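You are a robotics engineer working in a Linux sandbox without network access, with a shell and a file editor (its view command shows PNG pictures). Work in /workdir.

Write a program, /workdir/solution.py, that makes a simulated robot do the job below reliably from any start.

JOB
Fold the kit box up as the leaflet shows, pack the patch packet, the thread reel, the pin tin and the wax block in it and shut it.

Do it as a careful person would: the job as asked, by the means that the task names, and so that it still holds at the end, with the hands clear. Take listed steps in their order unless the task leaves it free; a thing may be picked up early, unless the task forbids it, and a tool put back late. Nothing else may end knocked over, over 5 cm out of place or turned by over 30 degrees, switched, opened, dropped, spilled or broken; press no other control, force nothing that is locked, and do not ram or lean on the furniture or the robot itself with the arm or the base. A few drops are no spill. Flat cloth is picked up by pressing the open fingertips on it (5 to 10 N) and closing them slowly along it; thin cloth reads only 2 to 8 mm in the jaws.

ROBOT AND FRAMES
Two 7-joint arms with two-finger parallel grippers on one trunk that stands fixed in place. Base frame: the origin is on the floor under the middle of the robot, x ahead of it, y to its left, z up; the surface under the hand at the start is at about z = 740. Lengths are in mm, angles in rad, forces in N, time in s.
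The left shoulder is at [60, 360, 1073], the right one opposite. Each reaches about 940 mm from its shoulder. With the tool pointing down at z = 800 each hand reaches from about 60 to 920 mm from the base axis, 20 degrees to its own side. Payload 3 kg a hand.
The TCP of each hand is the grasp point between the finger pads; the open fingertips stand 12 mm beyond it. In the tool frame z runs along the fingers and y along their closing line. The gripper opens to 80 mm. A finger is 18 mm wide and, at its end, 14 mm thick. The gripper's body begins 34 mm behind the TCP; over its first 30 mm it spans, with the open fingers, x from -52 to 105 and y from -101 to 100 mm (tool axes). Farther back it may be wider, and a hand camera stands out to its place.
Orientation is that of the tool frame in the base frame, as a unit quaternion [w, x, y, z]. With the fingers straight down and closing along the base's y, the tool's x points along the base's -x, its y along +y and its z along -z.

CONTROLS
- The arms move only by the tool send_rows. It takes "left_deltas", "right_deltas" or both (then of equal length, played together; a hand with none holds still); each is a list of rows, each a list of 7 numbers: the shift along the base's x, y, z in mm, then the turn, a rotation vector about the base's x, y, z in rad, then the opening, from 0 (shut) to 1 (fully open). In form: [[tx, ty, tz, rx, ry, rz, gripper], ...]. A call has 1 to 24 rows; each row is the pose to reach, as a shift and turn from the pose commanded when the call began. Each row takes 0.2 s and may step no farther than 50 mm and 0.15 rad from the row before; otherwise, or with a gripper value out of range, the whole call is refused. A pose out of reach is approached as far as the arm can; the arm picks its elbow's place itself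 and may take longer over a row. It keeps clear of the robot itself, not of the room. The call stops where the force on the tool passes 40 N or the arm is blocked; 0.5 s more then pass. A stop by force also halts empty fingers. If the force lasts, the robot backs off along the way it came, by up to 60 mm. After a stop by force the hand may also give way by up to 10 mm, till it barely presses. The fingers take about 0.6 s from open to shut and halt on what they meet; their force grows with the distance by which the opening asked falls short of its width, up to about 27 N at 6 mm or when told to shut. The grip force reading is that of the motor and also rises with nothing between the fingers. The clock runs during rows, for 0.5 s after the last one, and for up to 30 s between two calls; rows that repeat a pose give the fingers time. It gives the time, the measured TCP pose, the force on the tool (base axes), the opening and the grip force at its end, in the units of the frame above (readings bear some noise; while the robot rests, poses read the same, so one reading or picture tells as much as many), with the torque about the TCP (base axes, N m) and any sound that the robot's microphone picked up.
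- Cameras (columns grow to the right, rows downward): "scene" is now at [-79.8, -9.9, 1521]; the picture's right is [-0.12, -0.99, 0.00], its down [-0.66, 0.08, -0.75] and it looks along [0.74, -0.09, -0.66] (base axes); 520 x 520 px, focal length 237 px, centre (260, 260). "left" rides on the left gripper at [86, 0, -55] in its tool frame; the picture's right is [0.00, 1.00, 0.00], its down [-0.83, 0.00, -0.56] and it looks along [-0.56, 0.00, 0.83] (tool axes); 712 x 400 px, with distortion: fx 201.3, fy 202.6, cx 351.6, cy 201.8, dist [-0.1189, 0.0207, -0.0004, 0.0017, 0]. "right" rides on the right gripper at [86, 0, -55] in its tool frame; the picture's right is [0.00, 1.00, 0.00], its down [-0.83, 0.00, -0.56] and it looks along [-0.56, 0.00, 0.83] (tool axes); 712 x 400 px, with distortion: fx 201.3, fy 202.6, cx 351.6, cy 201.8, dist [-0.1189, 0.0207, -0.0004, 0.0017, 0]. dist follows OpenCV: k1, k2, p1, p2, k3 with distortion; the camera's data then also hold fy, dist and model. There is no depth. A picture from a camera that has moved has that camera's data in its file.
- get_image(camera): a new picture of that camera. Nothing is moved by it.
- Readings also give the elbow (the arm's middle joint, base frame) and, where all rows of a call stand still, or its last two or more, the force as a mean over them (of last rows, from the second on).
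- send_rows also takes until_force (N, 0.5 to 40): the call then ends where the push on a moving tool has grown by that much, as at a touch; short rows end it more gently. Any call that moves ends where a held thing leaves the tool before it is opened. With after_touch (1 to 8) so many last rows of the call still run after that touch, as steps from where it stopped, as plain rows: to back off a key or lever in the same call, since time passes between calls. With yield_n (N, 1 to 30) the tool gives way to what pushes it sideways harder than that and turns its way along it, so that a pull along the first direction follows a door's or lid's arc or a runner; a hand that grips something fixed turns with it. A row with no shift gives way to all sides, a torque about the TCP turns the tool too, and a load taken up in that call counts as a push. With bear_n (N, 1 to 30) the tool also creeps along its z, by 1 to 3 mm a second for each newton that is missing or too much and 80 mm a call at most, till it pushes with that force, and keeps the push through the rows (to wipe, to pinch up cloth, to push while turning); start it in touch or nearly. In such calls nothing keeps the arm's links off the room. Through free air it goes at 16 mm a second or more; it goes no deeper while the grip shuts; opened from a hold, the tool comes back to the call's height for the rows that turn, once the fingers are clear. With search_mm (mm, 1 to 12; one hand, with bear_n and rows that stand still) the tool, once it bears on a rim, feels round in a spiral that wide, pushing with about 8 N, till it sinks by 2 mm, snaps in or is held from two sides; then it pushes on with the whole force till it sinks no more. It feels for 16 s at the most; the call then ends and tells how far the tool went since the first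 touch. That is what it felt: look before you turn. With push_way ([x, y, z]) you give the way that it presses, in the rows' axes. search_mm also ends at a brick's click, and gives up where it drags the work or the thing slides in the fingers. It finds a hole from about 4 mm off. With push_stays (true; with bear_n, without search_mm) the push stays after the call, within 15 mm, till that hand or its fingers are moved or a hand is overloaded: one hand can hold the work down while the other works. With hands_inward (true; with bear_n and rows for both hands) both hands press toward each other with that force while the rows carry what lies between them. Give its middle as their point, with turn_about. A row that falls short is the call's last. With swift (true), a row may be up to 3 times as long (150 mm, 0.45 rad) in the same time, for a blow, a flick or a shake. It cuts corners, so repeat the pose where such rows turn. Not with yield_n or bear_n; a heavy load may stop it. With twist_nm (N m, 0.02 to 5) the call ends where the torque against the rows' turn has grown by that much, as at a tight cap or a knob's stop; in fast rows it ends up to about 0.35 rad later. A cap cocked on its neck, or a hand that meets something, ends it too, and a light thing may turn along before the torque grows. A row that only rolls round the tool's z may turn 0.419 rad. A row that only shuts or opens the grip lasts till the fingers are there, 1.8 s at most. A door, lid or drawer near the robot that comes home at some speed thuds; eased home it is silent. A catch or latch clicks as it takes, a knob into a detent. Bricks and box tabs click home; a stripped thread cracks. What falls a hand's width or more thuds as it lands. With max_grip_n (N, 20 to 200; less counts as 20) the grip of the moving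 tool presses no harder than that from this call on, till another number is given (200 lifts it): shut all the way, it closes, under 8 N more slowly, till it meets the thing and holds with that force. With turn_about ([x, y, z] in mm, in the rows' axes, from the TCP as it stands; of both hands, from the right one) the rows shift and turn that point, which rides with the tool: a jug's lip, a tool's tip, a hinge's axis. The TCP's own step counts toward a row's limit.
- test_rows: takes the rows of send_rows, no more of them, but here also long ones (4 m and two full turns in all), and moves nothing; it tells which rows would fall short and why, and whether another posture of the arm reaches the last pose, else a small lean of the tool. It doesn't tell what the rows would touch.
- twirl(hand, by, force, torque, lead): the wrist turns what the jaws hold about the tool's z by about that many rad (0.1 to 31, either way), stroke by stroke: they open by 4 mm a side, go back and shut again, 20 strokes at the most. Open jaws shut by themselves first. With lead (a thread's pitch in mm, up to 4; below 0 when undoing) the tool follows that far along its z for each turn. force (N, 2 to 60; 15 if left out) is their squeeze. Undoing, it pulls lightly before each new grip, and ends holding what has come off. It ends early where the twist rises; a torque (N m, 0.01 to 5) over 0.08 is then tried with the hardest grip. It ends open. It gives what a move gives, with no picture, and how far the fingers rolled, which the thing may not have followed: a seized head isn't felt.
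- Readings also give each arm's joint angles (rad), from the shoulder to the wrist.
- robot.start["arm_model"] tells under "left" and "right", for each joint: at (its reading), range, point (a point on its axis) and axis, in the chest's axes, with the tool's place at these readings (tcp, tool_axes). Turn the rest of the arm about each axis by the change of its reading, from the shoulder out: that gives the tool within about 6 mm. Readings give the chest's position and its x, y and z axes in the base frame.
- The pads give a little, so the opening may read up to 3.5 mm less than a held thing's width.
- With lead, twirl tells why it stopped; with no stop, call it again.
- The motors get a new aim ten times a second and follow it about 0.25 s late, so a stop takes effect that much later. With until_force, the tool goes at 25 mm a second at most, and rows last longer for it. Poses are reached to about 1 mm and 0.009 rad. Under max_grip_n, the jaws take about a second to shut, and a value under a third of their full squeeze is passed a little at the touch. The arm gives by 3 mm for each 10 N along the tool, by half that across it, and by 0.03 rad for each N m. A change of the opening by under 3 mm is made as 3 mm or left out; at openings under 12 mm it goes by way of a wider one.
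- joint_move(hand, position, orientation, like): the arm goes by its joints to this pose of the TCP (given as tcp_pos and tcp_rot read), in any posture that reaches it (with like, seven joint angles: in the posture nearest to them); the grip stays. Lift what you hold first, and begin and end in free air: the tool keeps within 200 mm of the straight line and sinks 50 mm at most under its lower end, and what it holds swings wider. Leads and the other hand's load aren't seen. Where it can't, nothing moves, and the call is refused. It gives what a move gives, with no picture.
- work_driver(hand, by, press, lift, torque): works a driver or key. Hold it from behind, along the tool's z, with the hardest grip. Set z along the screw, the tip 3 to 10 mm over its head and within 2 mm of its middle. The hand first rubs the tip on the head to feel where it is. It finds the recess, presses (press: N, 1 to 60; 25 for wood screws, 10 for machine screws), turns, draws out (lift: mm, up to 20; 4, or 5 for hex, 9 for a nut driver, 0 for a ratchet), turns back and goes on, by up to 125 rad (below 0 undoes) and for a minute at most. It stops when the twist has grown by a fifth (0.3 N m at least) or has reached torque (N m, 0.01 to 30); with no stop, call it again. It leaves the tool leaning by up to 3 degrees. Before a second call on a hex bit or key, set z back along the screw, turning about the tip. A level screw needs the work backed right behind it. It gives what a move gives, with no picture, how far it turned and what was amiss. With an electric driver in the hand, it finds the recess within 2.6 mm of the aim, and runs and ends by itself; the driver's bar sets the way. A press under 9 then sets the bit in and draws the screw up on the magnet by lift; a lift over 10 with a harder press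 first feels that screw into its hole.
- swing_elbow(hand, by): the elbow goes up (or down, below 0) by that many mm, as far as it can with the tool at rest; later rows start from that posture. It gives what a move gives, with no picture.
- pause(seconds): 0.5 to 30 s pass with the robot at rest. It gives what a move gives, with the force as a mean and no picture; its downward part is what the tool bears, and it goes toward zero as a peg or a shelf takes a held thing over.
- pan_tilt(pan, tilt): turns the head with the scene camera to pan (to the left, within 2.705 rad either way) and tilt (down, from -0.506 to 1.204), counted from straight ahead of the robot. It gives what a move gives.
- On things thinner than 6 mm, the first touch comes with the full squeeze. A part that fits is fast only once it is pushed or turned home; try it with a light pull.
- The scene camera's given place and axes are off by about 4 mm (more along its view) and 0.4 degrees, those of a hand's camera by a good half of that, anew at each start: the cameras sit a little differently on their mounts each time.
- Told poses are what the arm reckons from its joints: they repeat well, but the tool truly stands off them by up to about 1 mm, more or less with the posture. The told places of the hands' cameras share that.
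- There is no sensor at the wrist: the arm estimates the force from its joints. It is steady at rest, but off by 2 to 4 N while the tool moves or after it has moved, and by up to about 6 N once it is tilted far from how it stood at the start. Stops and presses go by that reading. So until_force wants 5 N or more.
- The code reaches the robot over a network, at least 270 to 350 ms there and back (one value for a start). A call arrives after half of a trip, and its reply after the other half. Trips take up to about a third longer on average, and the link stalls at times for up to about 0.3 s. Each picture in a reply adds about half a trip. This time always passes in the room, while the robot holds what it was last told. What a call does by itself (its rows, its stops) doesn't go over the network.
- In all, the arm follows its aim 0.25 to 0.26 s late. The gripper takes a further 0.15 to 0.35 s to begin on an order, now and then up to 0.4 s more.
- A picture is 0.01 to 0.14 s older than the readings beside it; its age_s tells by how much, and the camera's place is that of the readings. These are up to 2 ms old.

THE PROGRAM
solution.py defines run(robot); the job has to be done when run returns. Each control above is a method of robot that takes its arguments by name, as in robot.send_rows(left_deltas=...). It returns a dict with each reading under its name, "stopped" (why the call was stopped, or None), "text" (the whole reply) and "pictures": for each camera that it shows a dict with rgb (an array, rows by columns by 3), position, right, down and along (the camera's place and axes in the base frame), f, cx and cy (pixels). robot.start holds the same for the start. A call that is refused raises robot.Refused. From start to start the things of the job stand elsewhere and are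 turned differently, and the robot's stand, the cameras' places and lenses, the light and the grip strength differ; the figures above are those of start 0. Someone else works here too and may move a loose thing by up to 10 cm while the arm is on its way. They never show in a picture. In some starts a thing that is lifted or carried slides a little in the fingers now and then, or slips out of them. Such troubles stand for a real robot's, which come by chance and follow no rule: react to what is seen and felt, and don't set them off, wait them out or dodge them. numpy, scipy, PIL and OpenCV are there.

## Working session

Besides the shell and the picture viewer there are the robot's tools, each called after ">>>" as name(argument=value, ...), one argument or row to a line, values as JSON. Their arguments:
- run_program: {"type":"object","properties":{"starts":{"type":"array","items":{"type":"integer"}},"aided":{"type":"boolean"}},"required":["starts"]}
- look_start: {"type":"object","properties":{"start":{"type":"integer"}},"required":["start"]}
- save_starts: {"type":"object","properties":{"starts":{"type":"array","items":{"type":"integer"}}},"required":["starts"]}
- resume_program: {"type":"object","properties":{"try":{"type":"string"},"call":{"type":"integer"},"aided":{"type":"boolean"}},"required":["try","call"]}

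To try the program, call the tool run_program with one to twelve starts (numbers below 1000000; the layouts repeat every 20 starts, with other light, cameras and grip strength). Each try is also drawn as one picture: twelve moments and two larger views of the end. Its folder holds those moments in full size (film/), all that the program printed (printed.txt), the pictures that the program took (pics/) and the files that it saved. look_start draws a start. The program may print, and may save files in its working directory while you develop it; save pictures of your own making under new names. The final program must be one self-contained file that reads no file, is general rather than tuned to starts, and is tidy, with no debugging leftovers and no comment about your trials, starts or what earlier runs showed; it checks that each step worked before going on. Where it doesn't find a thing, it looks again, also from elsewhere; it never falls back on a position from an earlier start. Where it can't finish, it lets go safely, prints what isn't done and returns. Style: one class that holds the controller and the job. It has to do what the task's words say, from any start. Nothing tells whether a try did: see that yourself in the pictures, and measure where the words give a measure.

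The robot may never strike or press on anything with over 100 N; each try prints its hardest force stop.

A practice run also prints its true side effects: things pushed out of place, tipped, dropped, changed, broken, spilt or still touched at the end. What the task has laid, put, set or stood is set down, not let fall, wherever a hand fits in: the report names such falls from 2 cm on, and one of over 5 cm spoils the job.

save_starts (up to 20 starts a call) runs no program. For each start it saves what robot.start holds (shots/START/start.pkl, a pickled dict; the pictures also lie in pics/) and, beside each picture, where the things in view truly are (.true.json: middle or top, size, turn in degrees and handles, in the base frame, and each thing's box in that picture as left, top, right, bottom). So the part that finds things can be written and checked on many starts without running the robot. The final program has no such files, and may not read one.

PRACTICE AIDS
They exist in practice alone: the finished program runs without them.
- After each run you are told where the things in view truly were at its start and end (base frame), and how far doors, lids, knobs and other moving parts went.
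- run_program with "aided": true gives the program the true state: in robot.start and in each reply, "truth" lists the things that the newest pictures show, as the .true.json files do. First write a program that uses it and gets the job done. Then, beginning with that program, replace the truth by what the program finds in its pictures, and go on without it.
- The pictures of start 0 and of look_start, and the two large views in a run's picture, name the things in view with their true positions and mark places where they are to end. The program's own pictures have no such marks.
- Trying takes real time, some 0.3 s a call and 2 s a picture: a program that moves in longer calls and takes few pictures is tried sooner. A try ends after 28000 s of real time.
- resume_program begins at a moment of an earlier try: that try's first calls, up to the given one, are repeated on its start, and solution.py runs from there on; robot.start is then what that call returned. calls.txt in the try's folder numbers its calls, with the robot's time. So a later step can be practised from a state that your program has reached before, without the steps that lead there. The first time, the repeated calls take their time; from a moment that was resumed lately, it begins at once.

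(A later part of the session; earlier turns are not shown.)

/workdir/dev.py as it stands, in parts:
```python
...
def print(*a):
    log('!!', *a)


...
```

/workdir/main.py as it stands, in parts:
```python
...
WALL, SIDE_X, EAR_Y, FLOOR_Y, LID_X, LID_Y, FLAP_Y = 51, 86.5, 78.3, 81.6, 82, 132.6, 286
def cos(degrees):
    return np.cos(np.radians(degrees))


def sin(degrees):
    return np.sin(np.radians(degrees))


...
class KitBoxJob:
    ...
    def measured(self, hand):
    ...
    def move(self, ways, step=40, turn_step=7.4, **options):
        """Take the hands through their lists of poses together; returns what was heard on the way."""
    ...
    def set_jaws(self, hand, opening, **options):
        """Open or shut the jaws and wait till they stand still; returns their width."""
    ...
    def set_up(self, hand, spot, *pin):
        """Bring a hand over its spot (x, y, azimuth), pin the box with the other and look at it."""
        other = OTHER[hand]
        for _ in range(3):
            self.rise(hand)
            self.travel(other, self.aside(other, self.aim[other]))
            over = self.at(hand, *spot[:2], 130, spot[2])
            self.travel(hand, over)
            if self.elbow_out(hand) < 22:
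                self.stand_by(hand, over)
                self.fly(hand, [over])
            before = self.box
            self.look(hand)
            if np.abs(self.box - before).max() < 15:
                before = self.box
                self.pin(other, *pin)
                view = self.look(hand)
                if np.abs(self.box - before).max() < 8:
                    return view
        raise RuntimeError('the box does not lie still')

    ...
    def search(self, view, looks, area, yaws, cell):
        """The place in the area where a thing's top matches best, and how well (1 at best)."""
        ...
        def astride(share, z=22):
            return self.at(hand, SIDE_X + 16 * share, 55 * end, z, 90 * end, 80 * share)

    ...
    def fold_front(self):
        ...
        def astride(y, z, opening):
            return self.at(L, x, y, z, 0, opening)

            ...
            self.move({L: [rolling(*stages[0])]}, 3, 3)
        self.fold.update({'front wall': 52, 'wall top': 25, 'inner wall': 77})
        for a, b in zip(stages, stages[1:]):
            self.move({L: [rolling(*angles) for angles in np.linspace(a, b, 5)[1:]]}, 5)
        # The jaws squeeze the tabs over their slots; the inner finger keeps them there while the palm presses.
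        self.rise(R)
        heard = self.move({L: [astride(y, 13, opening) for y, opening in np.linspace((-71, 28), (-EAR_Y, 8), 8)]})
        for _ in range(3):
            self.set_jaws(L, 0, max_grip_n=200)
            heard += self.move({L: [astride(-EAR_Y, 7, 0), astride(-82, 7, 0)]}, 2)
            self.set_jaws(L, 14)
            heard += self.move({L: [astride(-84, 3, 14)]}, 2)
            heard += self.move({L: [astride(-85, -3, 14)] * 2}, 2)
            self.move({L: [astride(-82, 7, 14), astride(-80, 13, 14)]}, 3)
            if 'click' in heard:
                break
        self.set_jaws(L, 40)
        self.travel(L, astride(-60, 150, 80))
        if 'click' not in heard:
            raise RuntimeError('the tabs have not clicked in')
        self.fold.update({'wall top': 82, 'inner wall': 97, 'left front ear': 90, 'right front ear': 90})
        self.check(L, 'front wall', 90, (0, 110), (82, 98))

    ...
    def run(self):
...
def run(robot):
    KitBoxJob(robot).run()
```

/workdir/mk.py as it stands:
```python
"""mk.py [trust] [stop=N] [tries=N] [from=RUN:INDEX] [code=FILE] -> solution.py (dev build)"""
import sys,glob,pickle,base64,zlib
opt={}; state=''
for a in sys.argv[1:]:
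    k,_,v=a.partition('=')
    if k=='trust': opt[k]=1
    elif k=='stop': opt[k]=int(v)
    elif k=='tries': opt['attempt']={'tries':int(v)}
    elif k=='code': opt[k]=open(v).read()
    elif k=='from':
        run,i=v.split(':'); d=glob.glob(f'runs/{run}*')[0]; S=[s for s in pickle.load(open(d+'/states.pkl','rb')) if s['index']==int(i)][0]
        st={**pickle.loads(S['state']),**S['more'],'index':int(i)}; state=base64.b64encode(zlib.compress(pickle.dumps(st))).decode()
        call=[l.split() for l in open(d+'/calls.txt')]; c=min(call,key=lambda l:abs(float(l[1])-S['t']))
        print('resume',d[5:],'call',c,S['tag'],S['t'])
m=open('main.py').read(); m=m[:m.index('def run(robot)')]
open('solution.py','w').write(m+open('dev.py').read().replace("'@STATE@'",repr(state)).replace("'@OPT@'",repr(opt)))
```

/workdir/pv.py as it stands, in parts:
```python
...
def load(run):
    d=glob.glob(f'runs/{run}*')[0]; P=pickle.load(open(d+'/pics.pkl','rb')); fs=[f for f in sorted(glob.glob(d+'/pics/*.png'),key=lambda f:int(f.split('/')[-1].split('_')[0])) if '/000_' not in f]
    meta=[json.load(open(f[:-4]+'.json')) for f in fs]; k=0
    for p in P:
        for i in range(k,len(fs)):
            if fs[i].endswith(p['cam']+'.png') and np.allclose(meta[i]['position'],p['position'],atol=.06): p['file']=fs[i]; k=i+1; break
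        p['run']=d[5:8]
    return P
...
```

```bash
cd /workdir && ./G 054; ./G 054 'p2 box' | sed -E 's/^[0-9.]+ [^ ]+ //; s/ r\[[^|]*w[0-9.]+//' | cut -c1-150 | tail -n +13
```

```text
#9 t=467 fold_front ; p2 IW 26/22.3 ; off fold_front:1205 left [0.9 -3.8 12.4 -0.2 -0.3 0.7] ; off fold_front:1205 left [0.8 -4.2 12.3 -0.3 -0.5 0.3] ; off fold_front:1205 left [0.2 -4 12.3 0.1 -0.3 0.6]
!! fold_front : the tabs have not clicked in ; [504 -130 179] LBE-38 WT70 LS90 IW106 FW90 RFE90 LFE90 RS90
l[19.8 -66.2 35.5] e[0.8 1.3 2.5] F[-1 -0 7] w38.5 | WT98 IW23
l[19.5 -69 20.3] e[0.4 1.5 1.7] F[1 2 5] w33.0 | IW48
r[-53.7 99.2 7.6] e[-0 0.5 -0.3] F[-1 1 -1] w79.6 | [503 -131 179] IW46
r[-53.3 100.1 105] e[0.5 0.4 0] F[0 -1 -1] w79.6 | [503 -130 179]
l[19.3 -72.6 15.2] e[0.3 1.5 2.2] F[0 1 3] w22.4 | [503 -129 179] IW66 WT95
l[19.6 -78.7 15.5] e[-0.5 0.5 2.5] F[2 -3 7] w9.2 | [504 -134 179] IW108 WT72
l[19.6 -78.6 15.5] e[-0.5 0.6 2.5] F[2 -3 7] w9.2 | 
l[19.6 -78.9 15.5] e[-0.5 4 8.5] F[2 3 18] w9.2 | 
l[18.6 -78 15.5] e[-0.5 3.9 8.5] F[1 -1 -0] w14.2 | [503 -133 179] WT70
l[18 -80.3 9.5] e[-1 2.6 6.5] F[-1 4 13] w14.5 | [503 -132 179]
l[18 -79.1 9.4] e[-1 3.8 12.4] F[1 3 26] w14.2 | [503 -131 179]
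l[19.3 -78.2 13] e[0.2 -0.3 0] F[0 -1 -0] w14.2 | 
l[19.1 -78.6 13.5] e[0 0.4 0.5] F[1 -1 0] w9.1 | [503 -132 179] IW110
l[19 -78.7 13.6] e[-0.1 0.3 0.6] F[1 -1 0] w9.1 | 
l[19.5 -78.9 12.7] e[-0.6 3 5.7] F[1 3 12] w9.1 | [504 -133 179]
l[19.4 -78.3 13.1] e[-0.7 2.6 6.1] F[1 -1 0] w9.2 | [504 -132 179]
l[19.4 -76.4 12.9] e[-0.6 2.5 5.9] F[1 -2 0] w13.9 | [504 -130 179] IW103
l[19.3 -76.6 9.4] e[-0.7 3.3 6.4] F[1 2 12] w14.3 | [504 -129 179]
l[19 -75.7 9.3] e[-0.9 4.2 12.3] F[1 1 24] w14.4 | [504 -128 179]
l[19.3 -75.9 12.8] e[0.3 0.1 -0.2] F[0 -1 -1] w14.2 | [503 -129 179]
l[19.4 -78.8 12.5] e[0.3 0.2 -0.5] F[0 -1 -0] w9.1 | [503 -132 179] IW110
l[19.4 -78.8 12.5] e[0.3 0.2 -0.5] F[0 -1 -0] w9.1 | 
l[19 -78.1 9.7] e[-0.1 1.9 2.7] F[0 1 4] w9.1 | [503 -131 179]
l[19.9 -78.1 9.5] e[-0.1 0.8 2.5] F[-0 0 3] w14.1 | [504 -130 179] IW107
l[19.8 -78.2 9.4] e[-0.2 2.7 6.4] F[1 2 12] w14.1 | 
l[19.7 -77.8 9.3] e[-0.3 4 12.3] F[3 0 26] w14.1 | 
l[20.2 -77 12.9] e[0.2 -0 -0.1] F[0 -0 0] w14.1 | 
l[20.1 -77 13] e[0.1 -0 0] F[0 -0 0] w40.1 | 
l[20.5 -76.6 105] e[0.5 0.3 0] F[0 1 0] w40.1 | 
l[20.2 -56.6 149.7] e[0.2 0.4 -0.3] F[1 -0 1] w80.0 | 
!! fold_front : the tabs have not clicked in
l[19.6 -57.1 169.9] e[-0.4 -0.1 -0.1] F[0 -1 -0] w80.0 | 
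r[-52.8 99.7 124.6] e[-0.1 0 -0.4] F[-1 1 -2] w79.6 | 
[504 -130 179] LBE-38 WT70 LS90 IW106 FW90 RFE90 LFE90 RS90
```

```bash
cd /workdir && cat > fl.py <<'E'
import pickle,sys,glob,re,numpy as np
for r in sys.argv[1:]:
    d=glob.glob(f'runs/{r}*')[0]; S=pickle.load(open(d+'/sends.pkl','rb')); M={l.split()[0]:l for l in open(d+'/moves.txt')}
    print('==',d)
    for s in S:
        n=s['now']; a=[n.get('kit box '+k) for k in ('front wall','wall top','inner wall')]
        if ('fold_front' in s['tag'] or not s['tag']) and None not in a and a[1]+a[2]>165:
            f,w,i=np.radians(a); y=-81.6-51*np.cos(f)-6.7*np.cos(f+w)-51*np.cos(f+w+i); z=1.5+51*np.sin(f)+6.7*np.sin(f+w)+51*np.sin(f+w+i)
            l=M.get(f"{s['t']:.1f}",''); m=re.search(r'l\[.*?w[\d.]+',l)
            print(f"{s['t']:.0f}",a,f'tab {y:.1f} {z:.1f}',m[0] if m else '','CLICK' if 'click' in l else '')
E
python3 fl.py 054 | head -14;  python3 fl.py 045_start7 | tail -14; python3 fl.py 045_start17 | tail -8; python3 fl.py 044_start3 | tail -40 | head -20; ls runs/041*
```

```text
== runs/054_start7
557 [89.9, 72.2, 108.0] tab -75.4 3.6 l[19.6 -78.7 15.5] e[-0.5 0.5 2.5] F[2 -3 7] w9.2 
558 [89.9, 72.2, 108.0] tab -75.4 3.6 l[19.6 -78.6 15.5] e[-0.5 0.6 2.5] F[2 -3 7] w9.2 
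560 [89.9, 72.7, 107.5] tab -75.4 3.5 l[19.6 -78.9 15.5] e[-0.5 4 8.5] F[2 3 18] w9.2 
563 [89.8, 69.8, 108.5] tab -73.8 3.9 l[18.6 -78 15.5] e[-0.5 3.9 8.5] F[1 -1 -0] w14.2 
564 [89.8, 69.6, 108.7] tab -73.8 3.9 l[18 -80.3 9.5] e[-1 2.6 6.5] F[-1 4 13] w14.5 
566 [89.7, 70.1, 108.2] tab -73.8 3.8 l[18 -79.1 9.4] e[-1 3.8 12.4] F[1 3 26] w14.2 
568 [89.8, 69.7, 108.5] tab -73.7 3.9 l[19.3 -78.2 13 ] e[0.2 -0.3 0 ] F[0 -1 -0] w14.2 
570 [90.0, 69.5, 110.5] tab -75.3 3.8 l[19.1 -78.6 13.5] e[0 0.4 0.5] F[1 -1 0] w9.1 
571 [90.0, 69.5, 110.5] tab -75.3 3.8 l[19 -78.7 13.6] e[-0.1 0.3 0.6] F[1 -1 0] w9.1 
573 [90.0, 69.8, 110.3] tab -75.4 3.8 l[19.5 -78.9 12.7] e[-0.6 3 5.7] F[1 3 12] w9.1 
576 [90.0, 69.7, 110.4] tab -75.4 3.8 l[19.4 -78.3 13.1] e[-0.7 2.6 6.1] F[1 -1 0] w9.2 
578 [89.4, 71.1, 102.7] tab -69.8 4.1 l[19.4 -76.4 12.9] e[-0.6 2.5 5.9] F[1 -2 0] w13.9 
580 [89.4, 71.3, 102.4] tab -69.7 4.1 l[19.3 -76.6 9.4] e[-0.7 3.3 6.4] F[1 2 12] w14.3 
585 [90.1, 60.9, 114.9] tab -72.0 4.9 l[18.9 -78.4 10.4] e[-0.9 1.6 14.4] F[-1 1 2] w14.5 
629 [90.3, 52.7, 120.6] tab -70.3 5.8 l[18.2 -78.4 26.4] e[-0.6 1.2 0.8] F[-1 2 2] w14.4 
632 [90.6, 58.4, 120.5] tab -74.9 4.9 l[17.9 -81.2 13 ] e[-1 1 1] F[0 2 3] w14.5 
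633 [90.5, 58.9, 120.0] tab -74.9 4.9 l[17.8 -80.9 11.6] e[-1.1 0.3 0.6] F[0 0 2] w14.4 
635 [90.5, 59.4, 119.7] tab -75.0 4.9 l[18.1 -78.8 12 ] e[-0.8 1.4 1 ] F[-2 3 1] w9.4 
637 [90.0, 68.6, 110.7] tab -74.7 3.9 l[17.9 -78.6 9.6] e[-0.9 1.6 10.6] F[4 -6 24] w9.8 
639 [90.3, 63.9, 115.8] tab -75.3 4.4 l[17.9 -78.8 10.1] e[-0.9 0.4 -0.9] F[-1 -0 1] w9.3 
642 [90.4, 62.4, 117.2] tab -75.3 4.6 l[18.1 -78.8 12 ] e[-0.8 0.5 1 ] F[-1 0 0] w9.1 
643 [90.4, 62.3, 117.4] tab -75.4 4.6 l[18.1 -78.8 12 ] e[-0.8 0.5 1 ] F[-1 0 0] w9.1 
646 [90.4, 62.2, 117.4] tab -75.3 4.6 l[17.9 -78.6 10.2] e[-0.9 0.6 11.2] F[4 -8 24] w9.1 
647 [90.4, 61.9, 117.7] tab -75.3 4.6 l[18.5 -78.6 11.4] e[-0.3 2.6 0.4] F[-4 7 0] w9.1 
651 [90.5, 59.0, 120.4] tab -75.3 4.9 l[18.4 -78.6 11 ] e[-0.4 2.6 0 ] F[-1 0 1] w9.1 
654 [90.0, 68.9, 110.7] tab -75.0 3.9 l[18.2 -77.9 9.6] e[-0.6 2.3 13.6] F[3 -2 27] w9.6 
656 [89.9, 65.2, 111.2] tab -72.3 4.4 l[17.9 -78.1 10 ] e[-0.9 2.1 14 ] F[-0 -1 4] w14.5 
561 [90.5, 53.9, 121.8] tab -72.3 5.5 l[19.1 -78.6 26.1] e[-0.4 2.2 0.5] F[-1 2 1] w13.9 
564 [90.5, 59.3, 120.1] tab -75.3 4.9 l[18.5 -80.9 14.4] e[-0.9 2.6 2.4] F[-2 6 4] w14.5 
565 [90.5, 59.7, 119.7] tab -75.3 4.8 l[19.2 -79.9 12.2] e[-0.3 1.6 1.2] F[-3 4 3] w14.2 
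567 [90.5, 59.8, 119.6] tab -75.2 4.8 l[19.5 -77.7 12.3] e[-0.9 2.8 1.3] F[-3 7 1] w10.1 
569 [89.6, 80.4, 99.5] tab -74.9 2.7 l[19.8 -77.4 8.9] e[-0.6 3.1 9.9] F[4 -0 23] w9.9 CLICK
572 [89.6, 78.8, 100.3] tab -74.2 2.9 l[20 -77.9 9.2] e[-0.4 2.6 10.2] F[-2 -0 -1] w13.6 
575 [89.6, 78.8, 100.3] tab -74.2 2.9 l[20 -76.9 104.9] e[-0.5 1 -0.1] F[-1 -1 -2] w39.7 
576 [89.6, 78.8, 100.3] tab -74.2 2.9 l[20 -59.2 150.3] e[-0.5 0.4 0.3] F[-1 -1 -1] w79.5 
== runs/044_start3
622 [90.6, 49.9, 124.3] tab -71.3 6.0 l[19.1 -77 11.4] e[0.5 3.3 5.4] F[1 6 10] w14.8 
625 [89.6, 69.9, 105.5] tab -71.2 4.0 l[19.3 -76.6 9.6] e[0.8 3.7 10.6] F[4 4 24] w14.4 
627 [90.1, 69.4, 107.1] tab -72.2 3.9 l[19.4 -76.3 9.6] e[0.8 -0.9 10.6] F[ 9 -10 29] w11.8 
630 [89.6, 70.0, 107.0] tab -72.7 3.9 l[19.3 -76.1 9.6] e[0.7 4.1 12.6] F[4 4 29] w13.7 
632 [89.7, 70.0, 107.0] tab -72.6 3.9 l[19.1 -76.6 9.6] e[0.6 -1.2 12.6] F[10 -12 34] w11.6 
634 [89.7, 70.0, 107.0] tab -72.6 3.9 l[19 -76.2 9.6] e[0.5 4.1 14.6] F[5 1 34] w14.4 
636 [89.7, 70.1, 107.0] tab -72.7 3.9 l[19 -76.5 9.5] e[0.5 -1.1 14.5] F[ 7 -13 38] w11.4 
638 [89.9, 64.2, 111.9] tab -72.1 4.6 l[19.3 -77 10.5] e[0.7 -1.6 15.5] F[-1 2 2] w14.4 
679 [90.3, 57.0, 118.9] tab -72.3 5.2 l[17.8 -78.3 26.3] e[-0.4 0.2 0.7] F[1 3 4] w13.5 
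682 [90.4, 61.3, 118.3] tab -75.3 4.7 l[18.1 -80 10.7] e[-0 3 4.7] F[0 7 9] w14.1 
684 [89.6, 81.6, 98.8] tab -75.3 2.5 l[18.9 -79.6 8.5] e[-0.1 3.4 9.5] F[1 3 21] w13.1 CLICK
686 [89.6, 81.6, 98.8] tab -75.3 2.5 l[18.9 -79.6 8.5] e[-0.1 3.4 9.5] F[2 3 21] w13.1 
690 [89.5, 80.2, 98.9] tab -74.2 2.7 l[19.3 -77.1 105.7] e[0.1 -0.7 0.7] F[0 1 0] w40.5 
691 [89.5, 80.2, 98.9] tab -74.2 2.7 l[19.1 -58 150.7] e[-0.1 0.1 0.7] F[-0 0 0] w80.0 
calls.txt
film
film.png
log.txt
moves.txt
pics
pics.pkl
printed.txt
solution.py
states.pkl
```

```bash
cd /workdir && python3 - <<'E'
s=open('main.py').read()
a=s.index("        for _ in range(3):\n            self.set_jaws(L, 0, max_grip_n=200)")
b=s.index("        self.set_jaws(L, 40)\n")
s=s[:a]+'''        self.set_jaws(L, 0, max_grip_n=200)
        for z in (6, 8, 4):
            self.set_jaws(L, 14)
            heard += self.move({L: [astride(-EAR_Y, z, 14)]}, 2)
            self.set_jaws(L, 0)
            heard += self.move({L: [astride(-80, 0, 0)]}, 2)
            self.set_jaws(L, 14)
            heard += self.move({L: [astride(-83, -5, 14)] * 2}, 2)
            self.move({L: [astride(-80, 7, 14), astride(-EAR_Y, 11, 14)]}, 3)
            if 'click' in heard:
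                break
'''+s[b:]
open('main.py','w').write(s)
E
python3 mk.py trust tries=1 stop=10 from=045_start7:9
```

```text
resume 045_start7 call ['210', '474.0', 's', 'send_rows'] fold_front  474.0
```

>>> resume_program(
  try="045_start7",
  call=210,
  aided=true,
)

```text
start 7: the program ran to its end; ended at 579 s after 55 calls; force stops 0; side effects: none; picture: runs/055_start7/film.png
truly, at the start (base frame, mm): kit box middle [437.0, -201.0, 741.0], turned -179.0 degrees; patch packet middle [705.0, 141.0, 750.0], turned 144.0 degrees; kit box inside top [437.0, -203.0, 743.0], turned -179.0 degrees; thread reel middle [605.0, 13.0, 754.0], turned -72.0 degrees; pin tin middle [690.0, 5.0, 749.0], turned -85.0 degrees; wax block middle [612.0, 253.0, 749.0], turned -32.0 degrees; folded teal t-shirt middle [444.0, 436.0, 791.0], turned -90.0 degrees; folded teal t-shirt middle [446.0, 442.0, 771.0], turned -89.0 degrees; folded teal t-shirt middle [434.0, 436.0, 750.0], turned -91.0 degrees; kit box left side middle [549.0, -198.0, 741.0], turned to 0.0 degrees (shut 90.0, open 0.0); kit box left front ear middle [546.0, -91.0, 741.0], turned to -0.0 degrees (shut 90.0, open 0.0); kit box front wall middle [434.0, -94.0, 741.0], turned to -0.0 degrees (shut 90.0, open 0.0); kit box wall top middle [434.0, -65.0, 741.0], turned to -0.0 degrees (shut 90.0, open 0.0); kit box inner wall middle [433.0, -36.0, 741.0], turned to -0.0 degrees (shut 90.0, open 0.0); kit box left back ear middle [551.0, -305.0, 741.0], turned to 0.0 degrees (shut 90.0, open 0.0); kit box back wall middle [439.0, -308.0, 741.0], turned to -0.0 degrees (shut 90.0, open 0.0)
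truly, at the end (base frame, mm): kit box middle [503.0, -134.0, 742.0], turned 179.0 degrees; patch packet middle [705.0, 141.0, 750.0], turned 144.0 degrees; kit box inside top [503.0, -135.0, 743.0], turned 179.0 degrees; thread reel middle [521.0, 220.0, 754.0], turned -73.0 degrees; pin tin middle [741.0, 20.0, 749.0], turned 4.0 degrees; wax block middle [612.0, 253.0, 749.0], turned -32.0 degrees; kit box left back ear middle [606.0, -236.0, 767.0], turned to -38.1 degrees (shut 90.0, open 0.0); kit box wall top middle [504.0, -55.0, 792.0], turned to 90.7 degrees (shut 90.0, open 0.0); kit box back wall middle [502.0, -241.0, 742.0], turned to -0.1 degrees (shut 90.0, open 0.0); kit box left side middle [590.0, -135.0, 767.0], turned to 90.0 degrees (shut 90.0, open 0.0); kit box inner wall middle [504.0, -59.0, 767.0], turned to 88.5 degrees (shut 90.0, open 0.0); kit box front wall middle [504.0, -52.0, 767.0], turned to 89.4 degrees (shut 90.0, open 0.0); kit box right side middle [417.0, -132.0, 767.0], turned to 90.1 degrees (shut 90.0, open 0.0); kit box lid middle [501.0, -343.0, 741.0], turned to 0.1 degrees (shut 90.0, open 0.0); kit box left lid wing middle [602.0, -347.0, 742.0], turned to 0.1 degrees (shut 90.0, open 0.0); kit box right back ear middle [398.0, -233.0, 767.0], turned to -38.5 degrees (shut 90.0, open 0.0)
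truly, parts that move: kit box left side turns from 90 (shut) to 0 (open) degrees: 0 at the start, 0 to 91.9 on the way, 90 at the end; kit box left front ear turns from 90 (shut) to 0 (open) degrees: -0 at the start, -0 to 90.1 on the way, 89.6 at the end; kit box front wall turns from 90 (shut) to 0 (open) degrees: -0 at the start, -0 to 90.5 on the way, 89.4 at the end; kit box wall top turns from 90 (shut) to 0 (open) degrees: -0 at the start, -0 to 98.2 on the way, 90.7 at the end; kit box inner wall turns from 90 (shut) to 0 (open) degrees: -0 at the start, -0 to 110.1 on the way, 88.5 at the end; kit box left back ear turns from 90 (shut) to 0 (open) degrees: 0 at the start, -38.1 to 0 on the way, -38.1 at the end; kit box back wall turns from 90 (shut) to 0 (open) degrees: -0 at the start, -0.7 to -0 on the way, -0.1 at the end; kit box lid turns from 90 (shut) to 0 (open) degrees: 0 at the start, 0 to 0.1 on the way, 0.1 at the end
```

```bash
cd /workdir && ./G 055; python3 fl.py 055
```

```text
#9 t=467 fold_front ; p2 IW 26/24.0 ; off fold_front:1207 left [1 -5.1 12.2 -0 -0.3 0.3] ; 571.3 fold_front:1207 click, click ; p3 FW 91/89.4 ; [503 -134 179] LBE-38 WT91 LS90 IW88 FW89 RFE90 LFE90 RS90
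== runs/055_start7
556 [89.8, 69.7, 107.3] tab -72.7 3.9 l[18.2 -76.9 15.6] e[-0.4 0.2 2.6] F[-0 -5 10] w10.9 
557 [90.0, 70.9, 109.2] tab -75.4 3.7 l[18.1 -77.8 15.5] e[-0.5 0.4 2.5] F[-0 -3 6] w9.2 
558 [90.0, 70.9, 109.2] tab -75.4 3.7 l[18.1 -77.7 15.5] e[-0.5 0.5 2.5] F[-0 -3 6] w9.2 
561 [89.8, 69.7, 108.7] tab -73.9 3.9 l[18.5 -77.8 15.5] e[-0.1 0.5 2.5] F[-0 -1 0] w14.2 
563 [89.8, 69.7, 108.7] tab -73.9 3.9 l[18.1 -78.2 9.6] e[-0.4 -0 3.6] F[1 -2 9] w14.2 
564 [90.0, 70.0, 110.1] tab -75.4 3.8 l[18.8 -78.9 9.6] e[-0.7 0.3 3.6] F[0 -1 8] w9.1 
566 [90.0, 70.1, 110.1] tab -75.5 3.8 l[18.8 -78 9.6] e[-0.7 0.2 3.6] F[-0 -1 9] w9.1 
567 [90.0, 70.4, 109.7] tab -75.4 3.7 l[18.7 -77.9 9.6] e[-0.8 1.9 9.6] F[2 -1 22] w9.1 
570 [89.7, 74.9, 104.0] tab -74.2 3.3 l[18.8 -78.2 9.5] e[-0.7 1.7 9.5] F[-1 -0 1] w14.2 
571 [89.4, 90.3, 88.9] tab -74.2 1.5 l[18.4 -77.8 7.2] e[-1.1 5 12.2] F[2 2 26] w14.2 CLICK
574 [89.4, 90.7, 88.5] tab -74.2 1.5 l[18.1 -78.5 10.9] e[-0.5 -0.3 -0.1] F[0 -0 1] w14.2 
575 [89.4, 90.7, 88.5] tab -74.2 1.5 l[18.1 -78.5 10.8] e[-0.5 -0.3 -0.2] F[0 -0 1] w40.2 
577 [89.4, 90.7, 88.5] tab -74.2 1.5 l[18.1 -78.1 105.1] e[-0.5 0.1 0.1] F[-1 -2 0] w40.2 
578 [89.4, 90.7, 88.5] tab -74.2 1.5 l[17.5 -60 151.1] e[-1.1 -0.1 1.1] F[0 -1 0] w80.0 
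```

```bash
cd /workdir && grep -E ' 52[4-8]\.' runs/045_start7/calls.txt; cat > c1.py <<'E'
self.aim={h:self.measured(h) for h in (L,R)}
self.aim[L][6]=0; self.aim[R][6]=80; self.pins[R]=True
self.fold['inner wall']=26
self.run()
E
python3 mk.py trust tries=1 stop=10 code=c1.py from=045_start7:9
```

```text
231 524.2 s send_rows
232 525.3 s send_rows
233 525.8 s get_image
234 527.9 s send_rows
resume 045_start7 call ['210', '474.0', 's', 'send_rows'] fold_front  474.0
```

>>> resume_program(
  try="045_start7",
  call=233,
  aided=true,
)

```text
start 7: the program ran to its end; ended at 634 s after 61 calls; force stops 0; side effects: none; picture: runs/056_start7/film.png
truly, at the start (base frame, mm): kit box middle [437.0, -201.0, 741.0], turned -179.0 degrees; patch packet middle [705.0, 141.0, 750.0], turned 144.0 degrees; kit box inside top [437.0, -203.0, 743.0], turned -179.0 degrees; thread reel middle [605.0, 13.0, 754.0], turned -72.0 degrees; pin tin middle [690.0, 5.0, 749.0], turned -85.0 degrees; wax block middle [612.0, 253.0, 749.0], turned -32.0 degrees; folded teal t-shirt middle [444.0, 436.0, 791.0], turned -90.0 degrees; folded teal t-shirt middle [446.0, 442.0, 771.0], turned -89.0 degrees; folded teal t-shirt middle [434.0, 436.0, 750.0], turned -91.0 degrees; kit box left side middle [549.0, -198.0, 741.0], turned to 0.0 degrees (shut 90.0, open 0.0); kit box left front ear middle [546.0, -91.0, 741.0], turned to -0.0 degrees (shut 90.0, open 0.0); kit box front wall middle [434.0, -94.0, 741.0], turned to -0.0 degrees (shut 90.0, open 0.0); kit box wall top middle [434.0, -65.0, 741.0], turned to -0.0 degrees (shut 90.0, open 0.0); kit box inner wall middle [433.0, -36.0, 741.0], turned to -0.0 degrees (shut 90.0, open 0.0);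 kit box left back ear middle [551.0, -305.0, 741.0], turned to 0.0 degrees (shut 90.0, open 0.0); kit box back wall middle [439.0, -308.0, 741.0], turned to -0.0 degrees (shut 90.0, open 0.0)
truly, at the end (base frame, mm): kit box middle [504.0, -130.0, 742.0], turned 179.0 degrees; patch packet middle [705.0, 141.0, 750.0], turned 144.0 degrees; kit box inside top [504.0, -132.0, 743.0], turned 179.0 degrees; thread reel middle [521.0, 220.0, 754.0], turned -73.0 degrees; pin tin middle [741.0, 20.0, 749.0], turned 4.0 degrees; wax block middle [612.0, 253.0, 749.0], turned -32.0 degrees; kit box left back ear middle [606.0, -232.0, 767.0], turned to -38.0 degrees (shut 90.0, open 0.0); kit box inner wall middle [505.0, -42.0, 793.0], turned to 79.7 degrees (shut 90.0, open 0.0); kit box back wall middle [502.0, -237.0, 742.0], turned to 0.1 degrees (shut 90.0, open 0.0); kit box wall top middle [505.0, -17.0, 785.0], turned to 38.1 degrees (shut 90.0, open 0.0); kit box left side middle [590.0, -131.0, 767.0], turned to 90.4 degrees (shut 90.0, open 0.0); kit box right front ear middle [448.0, -50.0, 767.0], turned to 87.9 degrees (shut 90.0, open 0.0); kit box front wall middle [505.0, -33.0, 762.0], turned to 52.0 degrees (shut 90.0, open 0.0); kit box left front ear middle [562.0, -52.0, 767.0], turned to 87.6 degrees (shut 90.0, open 0.0); kit box right side middle [417.0, -129.0, 767.0], turned to 90.6 degrees (shut 90.0, open 0.0); kit box lid middle [501.0, -339.0, 742.0], turned to -0.1 degrees (shut 90.0, open 0.0)
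truly, parts that move: kit box left side turns from 90 (shut) to 0 (open) degrees: 0 at the start, 0 to 91.9 on the way, 90.4 at the end; kit box left front ear turns from 90 (shut) to 0 (open) degrees: -0 at the start, -0 to 90 on the way, 87.6 at the end; kit box front wall turns from 90 (shut) to 0 (open) degrees: -0 at the start, -0 to 90.6 on the way, 52 at the end; kit box wall top turns from 90 (shut) to 0 (open) degrees: -0 at the start, -0 to 71.1 on the way, 38.1 at the end; kit box inner wall turns from 90 (shut) to 0 (open) degrees: -0 at the start, -0 to 135.2 on the way, 79.7 at the end; kit box left back ear turns from 90 (shut) to 0 (open) degrees: 0 at the start, -38.1 to 0 on the way, -38 at the end; kit box back wall turns from 90 (shut) to 0 (open) degrees: -0 at the start, -1.8 to 0.2 on the way, 0.1 at the end; kit box lid turns from 90 (shut) to 0 (open) degrees: 0 at the start, -0.7 to 0.1 on the way, -0.1 at the end
```

```bash
cd /workdir && ./G 056; python3 fl.py 056; ./G 045_start17 '^#21' | cut -c1-210
```

```text
#9 t=517 fold_front ; off stand_by:326<stand_by:1440 right [ 0 0.9 0.6 -102.2 -0.4 0.5] ; off stand_by:326<stand_by:1440 right [-0.1 2.1 0.5 81.6 -0.4 0.6] ; off stand_by:326<stand_by:1440 right [0 3.2 0.5 74.3 -0.4 0.6] ; off fold_front:1207<<module>:4 left [0.9 -3.5 14.5 0.1 -0.5 0.1] ; off fold_front:1207<<module>:4 left [0.3 -4.4 14.6 -0.1 -0.5 0.5] ; off fold_front:1207<<module>:4 left [0.2 -5.5 14.3 0 -0.5 0.5]
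!! fold_front : the tabs have not clicked in ; [504 -130 179] LBE-38 IW80 WT38 LS90 RFE88 FW52 LFE88 RS91
== runs/056_start7
580 [90.6, 54.8, 124.1] tab -75.1 5.3 l[19.5 -78.7 12.8] e[0.2 -0.3 -0.2] F[-0 1 -0] w8.9 
581 [90.6, 57.0, 122.3] tab -75.3 5.1 l[19.5 -78.6 12.9] e[0.2 -0.2 -0.1] F[-0 1 -0] w8.9 
583 [90.5, 46.5, 124.7] tab -68.9 6.6 l[19.3 -75.5 13.1] e[0.1 -0.1 0.1] F[-1 1 -0] w14.5 
585 [90.5, 47.2, 124.2] tab -69.0 6.5 l[18.8 -75.5 11.4] e[-0.4 -0.1 5.4] F[3 -3 12] w14.7 
587 [90.6, 57.3, 122.0] tab -75.3 5.1 l[19.7 -78.7 10.3] e[-0.5 -0.3 4.3] F[1 -2 12] w8.9 
588 [90.6, 57.7, 121.6] tab -75.3 5.0 l[19.7 -78.6 10.3] e[-0.5 -0.2 4.3] F[0 -2 12] w8.9 
590 [90.5, 58.2, 121.2] tab -75.3 5.0 l[18.2 -78.8 10.3] e[-0.6 1.6 10.3] F[2 -3 23] w8.9 
592 [90.4, 49.3, 122.9] tab -69.6 6.3 l[19.2 -76 11.2] e[-0.6 1.4 11.2] F[1 1 2] w14.2 
594 [89.4, 71.0, 103.0] tab -70.0 4.1 l[18.9 -76.9 9.5] e[-0.9 3.5 14.5] F[3 1 32] w14.9 
596 [89.8, 60.6, 112.6] tab -69.7 5.2 l[19.3 -75.9 10.7] e[0.4 -0.2 -0.3] F[0 0 0] w14.3 
598 [89.8, 60.3, 112.8] tab -69.7 5.2 l[19.3 -75.7 10.9] e[0.4 0 -0.1] F[0 0 0] w14.3 
599 [89.8, 60.2, 112.9] tab -69.7 5.2 l[20.5 -75.2 10.6] e[0.3 0.2 2.6] F[1 -1 5] w14.3 
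601 [90.4, 61.3, 118.3] tab -75.3 4.7 l[19.2 -78.1 10.4] e[-0 0.3 2.4] F[2 -1 5] w9.0 
602 [90.4, 61.2, 118.4] tab -75.4 4.7 l[19.2 -78.1 10.4] e[-0 0.3 2.4] F[2 -1 5] w9.0 
604 [90.4, 61.1, 118.4] tab -75.3 4.7 l[19.1 -77.9 10.4] e[-0.2 2.1 10.4] F[4 -2 22] w9.0 
606 [90.0, 56.0, 116.5] tab -69.4 5.7 l[20.2 -75.8 10.8] e[-0.1 2.2 10.8] F[1 0 3] w14.4 
608 [89.4, 71.1, 102.7] tab -69.8 4.1 l[19.8 -76.6 9.6] e[-0.3 4.4 14.6] F[2 2 30] w14.7 
610 [89.7, 62.0, 111.2] tab -69.7 5.1 l[19 -76.1 10.7] e[-0.2 -0.7 -0.3] F[1 -1 1] w14.3 
612 [89.7, 61.8, 111.3] tab -69.6 5.1 l[19.1 -76 10.7] e[-0.1 -0.6 -0.3] F[1 -1 1] w14.3 
613 [89.7, 62.4, 110.7] tab -69.6 5.0 l[18.9 -75.8 10.3] e[-0.4 0.5 6.3] F[0 -2 14] w14.5 
615 [90.3, 65.5, 114.4] tab -75.4 4.2 l[19.9 -77.7 9.9] e[-0.4 0.6 5.9] F[1 -4 15] w9.1 
616 [90.3, 65.5, 114.4] tab -75.4 4.2 l[19.9 -77.7 9.9] e[-0.4 0.6 5.9] F[1 -4 14] w9.1 
618 [90.3, 65.5, 114.3] tab -75.3 4.2 l[19.9 -77.7 9.9] e[-0.4 2.3 9.9] F[2 -4 24] w9.1 
621 [89.9, 60.2, 113.4] tab -70.1 5.2 l[19.8 -76.5 10.5] e[-0.4 2.5 10.5] F[0 -1 3] w15.2 
623 [89.4, 71.0, 102.9] tab -69.9 4.1 l[19.9 -76.5 9.3] e[-0.3 5.5 14.3] F[-0 5 30] w15.4 
626 [89.9, 60.5, 113.2] tab -70.2 5.1 l[20.4 -75.6 11.2] e[0.2 -0.3 0.2] F[-0 -1 0] w13.7 
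#21 t=1268 shut
1272.3 press_front:1088 r[1.3 400.2 199.4] e[0.1 -0.1 -0.6] F[0 1 -0] w0.0 | [477 47 -179] WT76 IW103 FW90 RS89 LS89 RFE90 LFE90 LBE91 RBE88 BW41
1273.6 press_front:1089 l[0.4 -40.1 199.6] e[-0.2 -0.4 -0.4] F[-4 0 -2] w80.0 | LF71
p108 box [-1.4 -0.3 -0] 0.90
1276.3 stand_by:325 l[-1.6 -263.9 152.3] e[0.2 -1.1 -0.2] F[-1 1 -0] w0.0 | 
stand_by left 2.7s elbow 73 [-1.8 1.2 1.4 2.6 -0.9 0.8 -1.1] [-0.2 1.1 -0.2 0 -0.3 -0.2]
1278.3 pin:356 l[1.8 -82.9 109.3] e[0.4 -0.1 0.3] F[-2 -0 1] w0.0 | 
1279.5 pin:357 l[1.3 -83 62.9] e[-0.1 -0.2 -0.1] F[0 -0 0] w0.0 | 
1283.0 pin:361 l[1.2 -83.4 52.4] e[-0.2 -0.6 1.9] F[0 -0 8] w0.0 | 
1284.2 pin:364 l[1.2 -83.4 52.3] e[-0.2 -0.6 4.8] F[1 -2 12] w0.0 | 
elb 73/64
1286.1 stand_lid:1099 l[1.2 -83.3 52.2] e[-0.2 -0.5 4.7] F[1 -3 13] w0.0 r[1 336.4 53.3] e[-0.4 -0.2 -0.4] F[0 1 1] w0.0 | 
1290.4 stand_lid:1100 l[1.1 -83.3 52.2] e[-0.3 -0.5 4.7] F[1 -2 13] w0.0 r[1.4 89.8 135.7] e[0 0.1 -0.4] F[0 2 1] w0.0 | L5 RLW101 LLW90 BW87
1292.5 stand_lid:1101 l[1.1 -83.1 52.2] e[-0.3 -0.3 4.7] F[1 -2 13] w0.0 r[2 88.1 85.6] e[0.6 0.8 -0.5] F[0 2 1] w0.0 | BW90 RBE90
1296.2 shut:1277 l[1.1 -83.1 52.2] e[-0.3 -0.3 4.7] F[1 -2 12] w0.0 r[1.4 56.3 66.6] e[-0 0.5 1.4] F[0 3 4] w0.0 | L64
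1300.3 shut:1279 l[1.4 -117.2 87.4] e[0 -0.3 -0] F[-1 -0 0] w0.0 | 
1302.3 shut:1282 l[1 -99.7 87.5] e[-0.4 -0.8 0.1] F[-1 -1 2] w0.0 r[1.4 55.8 66.3] e[-0 0 1.1] F[1 1 6] w0.0 | 
1303.8 shut:1282 l[1.2 -91.3 87] e[-0.1 -0.4 0.6] F[-2 -2 2] w0.0 r[1.6 55.5 65.9] e[0.2 0.2 1.6] F[1 2 7] w0.0 | L67
1305.2 shut:1282 l[1.7 -83.6 84.9] e[0.3 -0.7 0.5] F[-1 -1 1] w0.0 r[1.5 55 64.6] e[0.1 0.1 1.2] F[0 1 5] w0.0 | L70
1306.7 shut:1282 l[0.3 -76.4 81.9] e[-1.1 -1.5 0.5] F[-2 -4 2] w0.0 r[1.4 55.5 63.6] e[-0 0.8 0.7] F[-0 3 5] w0.0 | LF86 L74
1308.0 shut:1282 l[-0.2 -75 78.8] e[-1.5 -4.1 1.4] F[-2 -8 6] w0.0 r[0.9 57 64] e[-0.5 2.4 1.5] F[3 6 6] w0.0 | LF82 L78 BW86
1309.4 shut:1282 l[-0.2 -75.6 77.9] e[-1.4 -4.8 8.4] F[-1 -10 23] w0.0 r[0.9 56.9 63.8] e[-0.5 2.9 2.7] F[3 10 10] w0.0 | LBE89
1310.9 shut:1282 l[-0.6 -78.2 70.8] e[-1.9 -5.5 9.3] F[-2 -14 26] w0.0 r[0.9 56.8 63.7] e[-0.5 3.7 4.4] F[4 13 15] w0.0 | 
1312.2 shut:1283 r[0.9 56.5 62.9] e[-0.5 3.2 5.3] F[3 12 14] w0.0 | 
1316.8 shut:1284 l[1.3 -147.2 104.5] e[-0.1 -0.3 0.1] F[-2 1 2] w0.0 | L82 BW89 LF64
1318.1 shut:1286 r[1 52.3 58.6] e[-0.3 -0.6 3.5] F[1 1 9] w0.0 | L84 LF57
1319.3 shut:1286 r[1 51.8 57.2] e[-0.4 -0.9 4.6] F[0 2 10] w0.0 | LF48
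1320.4 shut:1286 r[1 51 56.7] e[-0.4 -1.8 5.7] F[1 3 16] w0.0 | L86 LF38
1321.7 shut:1286 r[0.9 51 56.2] e[-0.5 -1.8 8.2] F[2 4 22] w0.0 | LF31
1325.4 shut:1287 r[0.3 54 74.4] e[-0.2 0.1 0.4] F[1 1 -1] w0.0 | [476 48 -179] L70 BW85 LF54
1326.4 rest:338 r[-0 55.8 104.7] e[-0.5 0.9 -0.3] F[-1 1 1] w0.0 | [476 49 -179] L57 BW76
1330.9 rest:338 r[34.8 478.7 239.7] e[0.5 0.3 -0.3] F[0 -1 1] w79.8 | 
1341.8 shut:1291 l[-19.5 -27.8 100] e[0.2 -0.1 0] F[-3 -2 -0] w80.0 | L47
p109 box [0.4 -0.7 0.1] 0.59
p109 L 88/47.4
!! shut : the lid stands at 47 degrees
1344.4 let_go:1304 l[-20 -28 120.1] e[-0.3 -0.3 0.1] F[-4 -1 -1] w80.0 | 
1346.2 let_go:1304 r[33.7 479.3 260.1] e[-0.6 0.8 0.1] F[1 -0 -1] w79.8 | 
1350.2 press_front:1088 r[-1.4 400.7 199.5] e[-0.3 -0.1 -0.5] F[-0 0 0] w0.0 | 
1353.7 press_front:1089 l[-0.1 -39.3 199.9] e[0.3 0 -0.1] F[-1 0 -2] w80.0 | 
p110 box [0.4 -0.7 0.1] 0.37 NOFIT
1356.5 stand_by:325 l[-3.2 -263.6 152.4] e[-0.1 -0.6 -0.1] F[-1 0 0] w0.0 | 
stand_by left 2.8s elbow 73 [-1.8 1.2 1.4 2.6 -0.9 0.8 -1.1] [0.1 0.6 -0.1 -0.3 0.1 -0.2]
1359.1 pin:356 l[-0.1 -85.1 109.5] e[-0.1 -2 0.5] F[0 -0 0] w0.0 | 
1361.0 pin:356 l[-0.2 -81.6 108.4] e[-0.2 1.4 -0.7] F[0 -0 1] w0.0 | 
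1362.3 pin:357 l[0.3 -81.1 62.7] e[0.4 1.9 -0.4] F[-1 -1 1] w0.0 | RBE88 BW46
1365.8 pin:361 l[0.5 -81.3 53.8] e[-0.4 1.7 3.2] F[1 -1 9] w0.0 | [477 49 -179]
1367.0 pin:364 l[0.5 -81.3 53.7] e[-0.4 1.7 5.8] F[2 -2 17] w0.0 | 
elb 73/69
1369.0 stand_lid:1099 l[0.5 -81.2 53.5] e[-0.4 1.8 5.6] F[1 -2 17] w0.0 r[1.4 337 52.9] e[0.3 0.6 -0.7] F[2 1 0] w0.0 | 
1372.9 stand_lid:1100 l[0.5 -82.5 53.5] e[-0.5 1.5 5.6] F[1 -1 16] w0.0 r[0.5 88.6 135.8] e[-0.5 0.2 -0.3] F[0 2 0] w0.0 | [477 48 -179] L52 BW55
1374.9 stand_lid:1101 l[0.5 -82.5 53.5] e[-0.5 1.5 5.6] F[1 -3 17] w0.0 r[0.7 87.5 87.2] e[-0.3 1.5 1.1] F[0 4 5] w0.0 | L62 BW59
1377.6 shut:1277 l[-1.5 -78.6 56] e[-2.2 -2.6 8.1] F[-0 -7 8] w0.0 r[0.1 82.1 87.3] e[-2.9 23.2 19.6] F[2 1 2] w0.0 stopped in row 10 (right hand): the force on the tool passed its limit at 45 N | [478 56 -178]
!! shut : stopped in row 10 (right hand): the force on the tool passed its limit at 45 N
1379.4 let_go:1304 l[-1.3 -78.5 74.8] e[0.2 0.1 -1.2] F[-2 -0 -2] w0.0 | 
1380.7 let_go:1306 l[-1.2 -78.5 130.9] e[0.3 0.1 -1.7] F[-2 -1 2] w0.0 | LLW88
1382.6 let_go:1304 r[-0.4 81.8 106.6] e[-0.5 -0.4 -0.7] F[0 -0 -0] w0.0 | L57 BW60 RBE91 LBE91
1383.7 let_go:1306 r[0.5 81.9 133] e[0.4 -0.2 -0.6] F[1 2 -1] w0.0 | L55 BW56
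[478 56 -178] L55 LF55 WT76 RLW101 LLW88 IW103 FW90 BW56 LFE90 RFE90
#22 t=1384 rest right
1389.3 rest:338 r[44.7 484.6 239.1] e[-0.3 -0.1 -0.9] F[1 0 -0] w80.0 | L52
#23 t=1389 rest left
1394.8 rest:338 l[14.9 -375 238] e[-0 -0.3 -2] F[-3 -1 -0] w80.0 | 
1395.8 rest:338 l[15.1 -375 240] e[0.2 -0.3 0] F[-3 -1 -1] w80.0 | 
!! Not done: shut the lid
```

```bash
cd /workdir && python3 - <<'E'
import pv
for r in ('044_start3','045_start17'):
    P=pv.load(r); print(r,[(i,p['where']) for i,p in enumerate(P)][-4:])
E
python3 pv.py 045_start17 109,110 2 .6 w; cp v/a.png v/b.png; n=$(python3 -c "import pv;print(len(pv.load('044_start3'))-1)"); python3 pv.py 044_start3 $((n-1)),$n 2 .6 w; python3 -c "
import cv2,numpy as np
cv2.imwrite('v/a.png',np.vstack([cv2.imread('v/b.png'),cv2.imread('v/a.png')]))"; ./G 044_start3 '^#21' | sed -n '14,34p' | sed -E 's/^[0-9.]+ [^ ]+ //' | cut -c1-170
```

```text
044_start3 [(111, 'pack:924<<module>:1'), (112, 'pack:941<<module>:1'), (113, 'press_front:1057<shut:1240'), (114, 'check:628<shut:1257')]
045_start17 [(107, 'pack:974<<module>:1'), (108, 'press_front:1090<shut:1275'), (109, 'check:639<shut:1292'), (110, 'press_front:1090<shut:1275')]
l[1.3 -82.1 52.9] e[0.3 -0.6 8.5] F[2 -1 25] w0.0 r[1.2 88.8 85.6] e[0.8 0.4 -0.5] F[-0 -2 1] w0.0 | BW89
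l[1.2 -82.2 52.8] e[0.3 -0.6 8.4] F[3 -1 26] w0.0 r[0.6 57.7 66.1] e[0 0.8 0.9] F[2 2 2] w0.0 | L64
l[1.7 -116.2 87.1] e[0.7 -0.4 -0.3] F[1 -0 -1] w0.0 | 
l[1.2 -97.5 87.4] e[0.2 0.3 -0] F[1 0 -0] w0.0 r[0.4 57.3 66] e[-0.1 0.5 0.8] F[3 1 2] w0.0 | 
l[1.5 -89.7 86.4] e[0.6 0.1 -0] F[2 -1 -0] w0.0 r[0.5 57.2 65.8] e[-0.1 0.8 1.5] F[0 0 3] w0.0 | 
l[1.4 -82.4 84.8] e[0.4 -0.6 0.4] F[1 -2 -1] w0.0 r[0.6 56.5 64.4] e[0.1 0.5 1] F[1 1 4] w0.0 | LF72 L70
l[1 -75 82.7] e[0.1 -1.2 1.3] F[1 -4 0] w0.0 r[0.7 57.2 63.7] e[0.1 1.4 0.8] F[0 3 2] w0.0 | LF87 L75
l[1.8 -71.2 77.8] e[0.8 -1.4 0.4] F[2 -3 0] w0.0 r[0.7 57.5 63.9] e[0.1 1.9 1.4] F[1 1 7] w0.0 | LF105
l[2 -70.7 69.5] e[1.1 -0.9 0.1] F[2 -2 0] w0.0 r[0.5 55.5 63.6] e[0 0.6 2.5] F[1 -0 8] w0.0 | LF113
l[1.5 -72.5 61.8] e[0.5 -0.7 0.4] F[2 -2 0] w0.0 r[0.6 54.5 62.3] e[0 0.5 3] F[1 -0 9] w0.0 | L78
r[0.4 54.6 60.3] e[-0.1 0.4 2.7] F[2 2 9] w0.0 | L80
l[1.9 -146.5 104.6] e[0.7 -0.8 0.2] F[1 0 -1] w0.0 | L83 LF95
r[0.3 53.3 57.3] e[-0.3 -0.6 2.2] F[2 2 8] w0.0 | L86 LF93
r[0.2 53.1 54.8] e[-0.4 -0.7 2.3] F[2 0 5] w0.0 | L91
r[0.4 53.4 53.6] e[-0.1 -0.5 2.6] F[0 -0 8] w0.0 | L93
r[0.2 53 53.3] e[-0.3 -1 5.3] F[2 -0 15] w0.0 | 
r[0.8 53.7 73.6] e[0.3 -0.2 -0.4] F[1 -2 -2] w0.0 | RBE89
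r[0.7 54.1 104.1] e[0.1 0.2 -0.9] F[-0 -1 -2] w0.0 | LF87
r[161.2 452.9 239.6] e[0.9 -0 -0.4] F[-1 -3 -1] w80.0 | 
l[-19.1 -28.6 100.1] e[0.1 0.1 0.1] F[-0 -0 2] w80.0 | 
p114 box [0.4 -2.6 -0.5] 0.74
```

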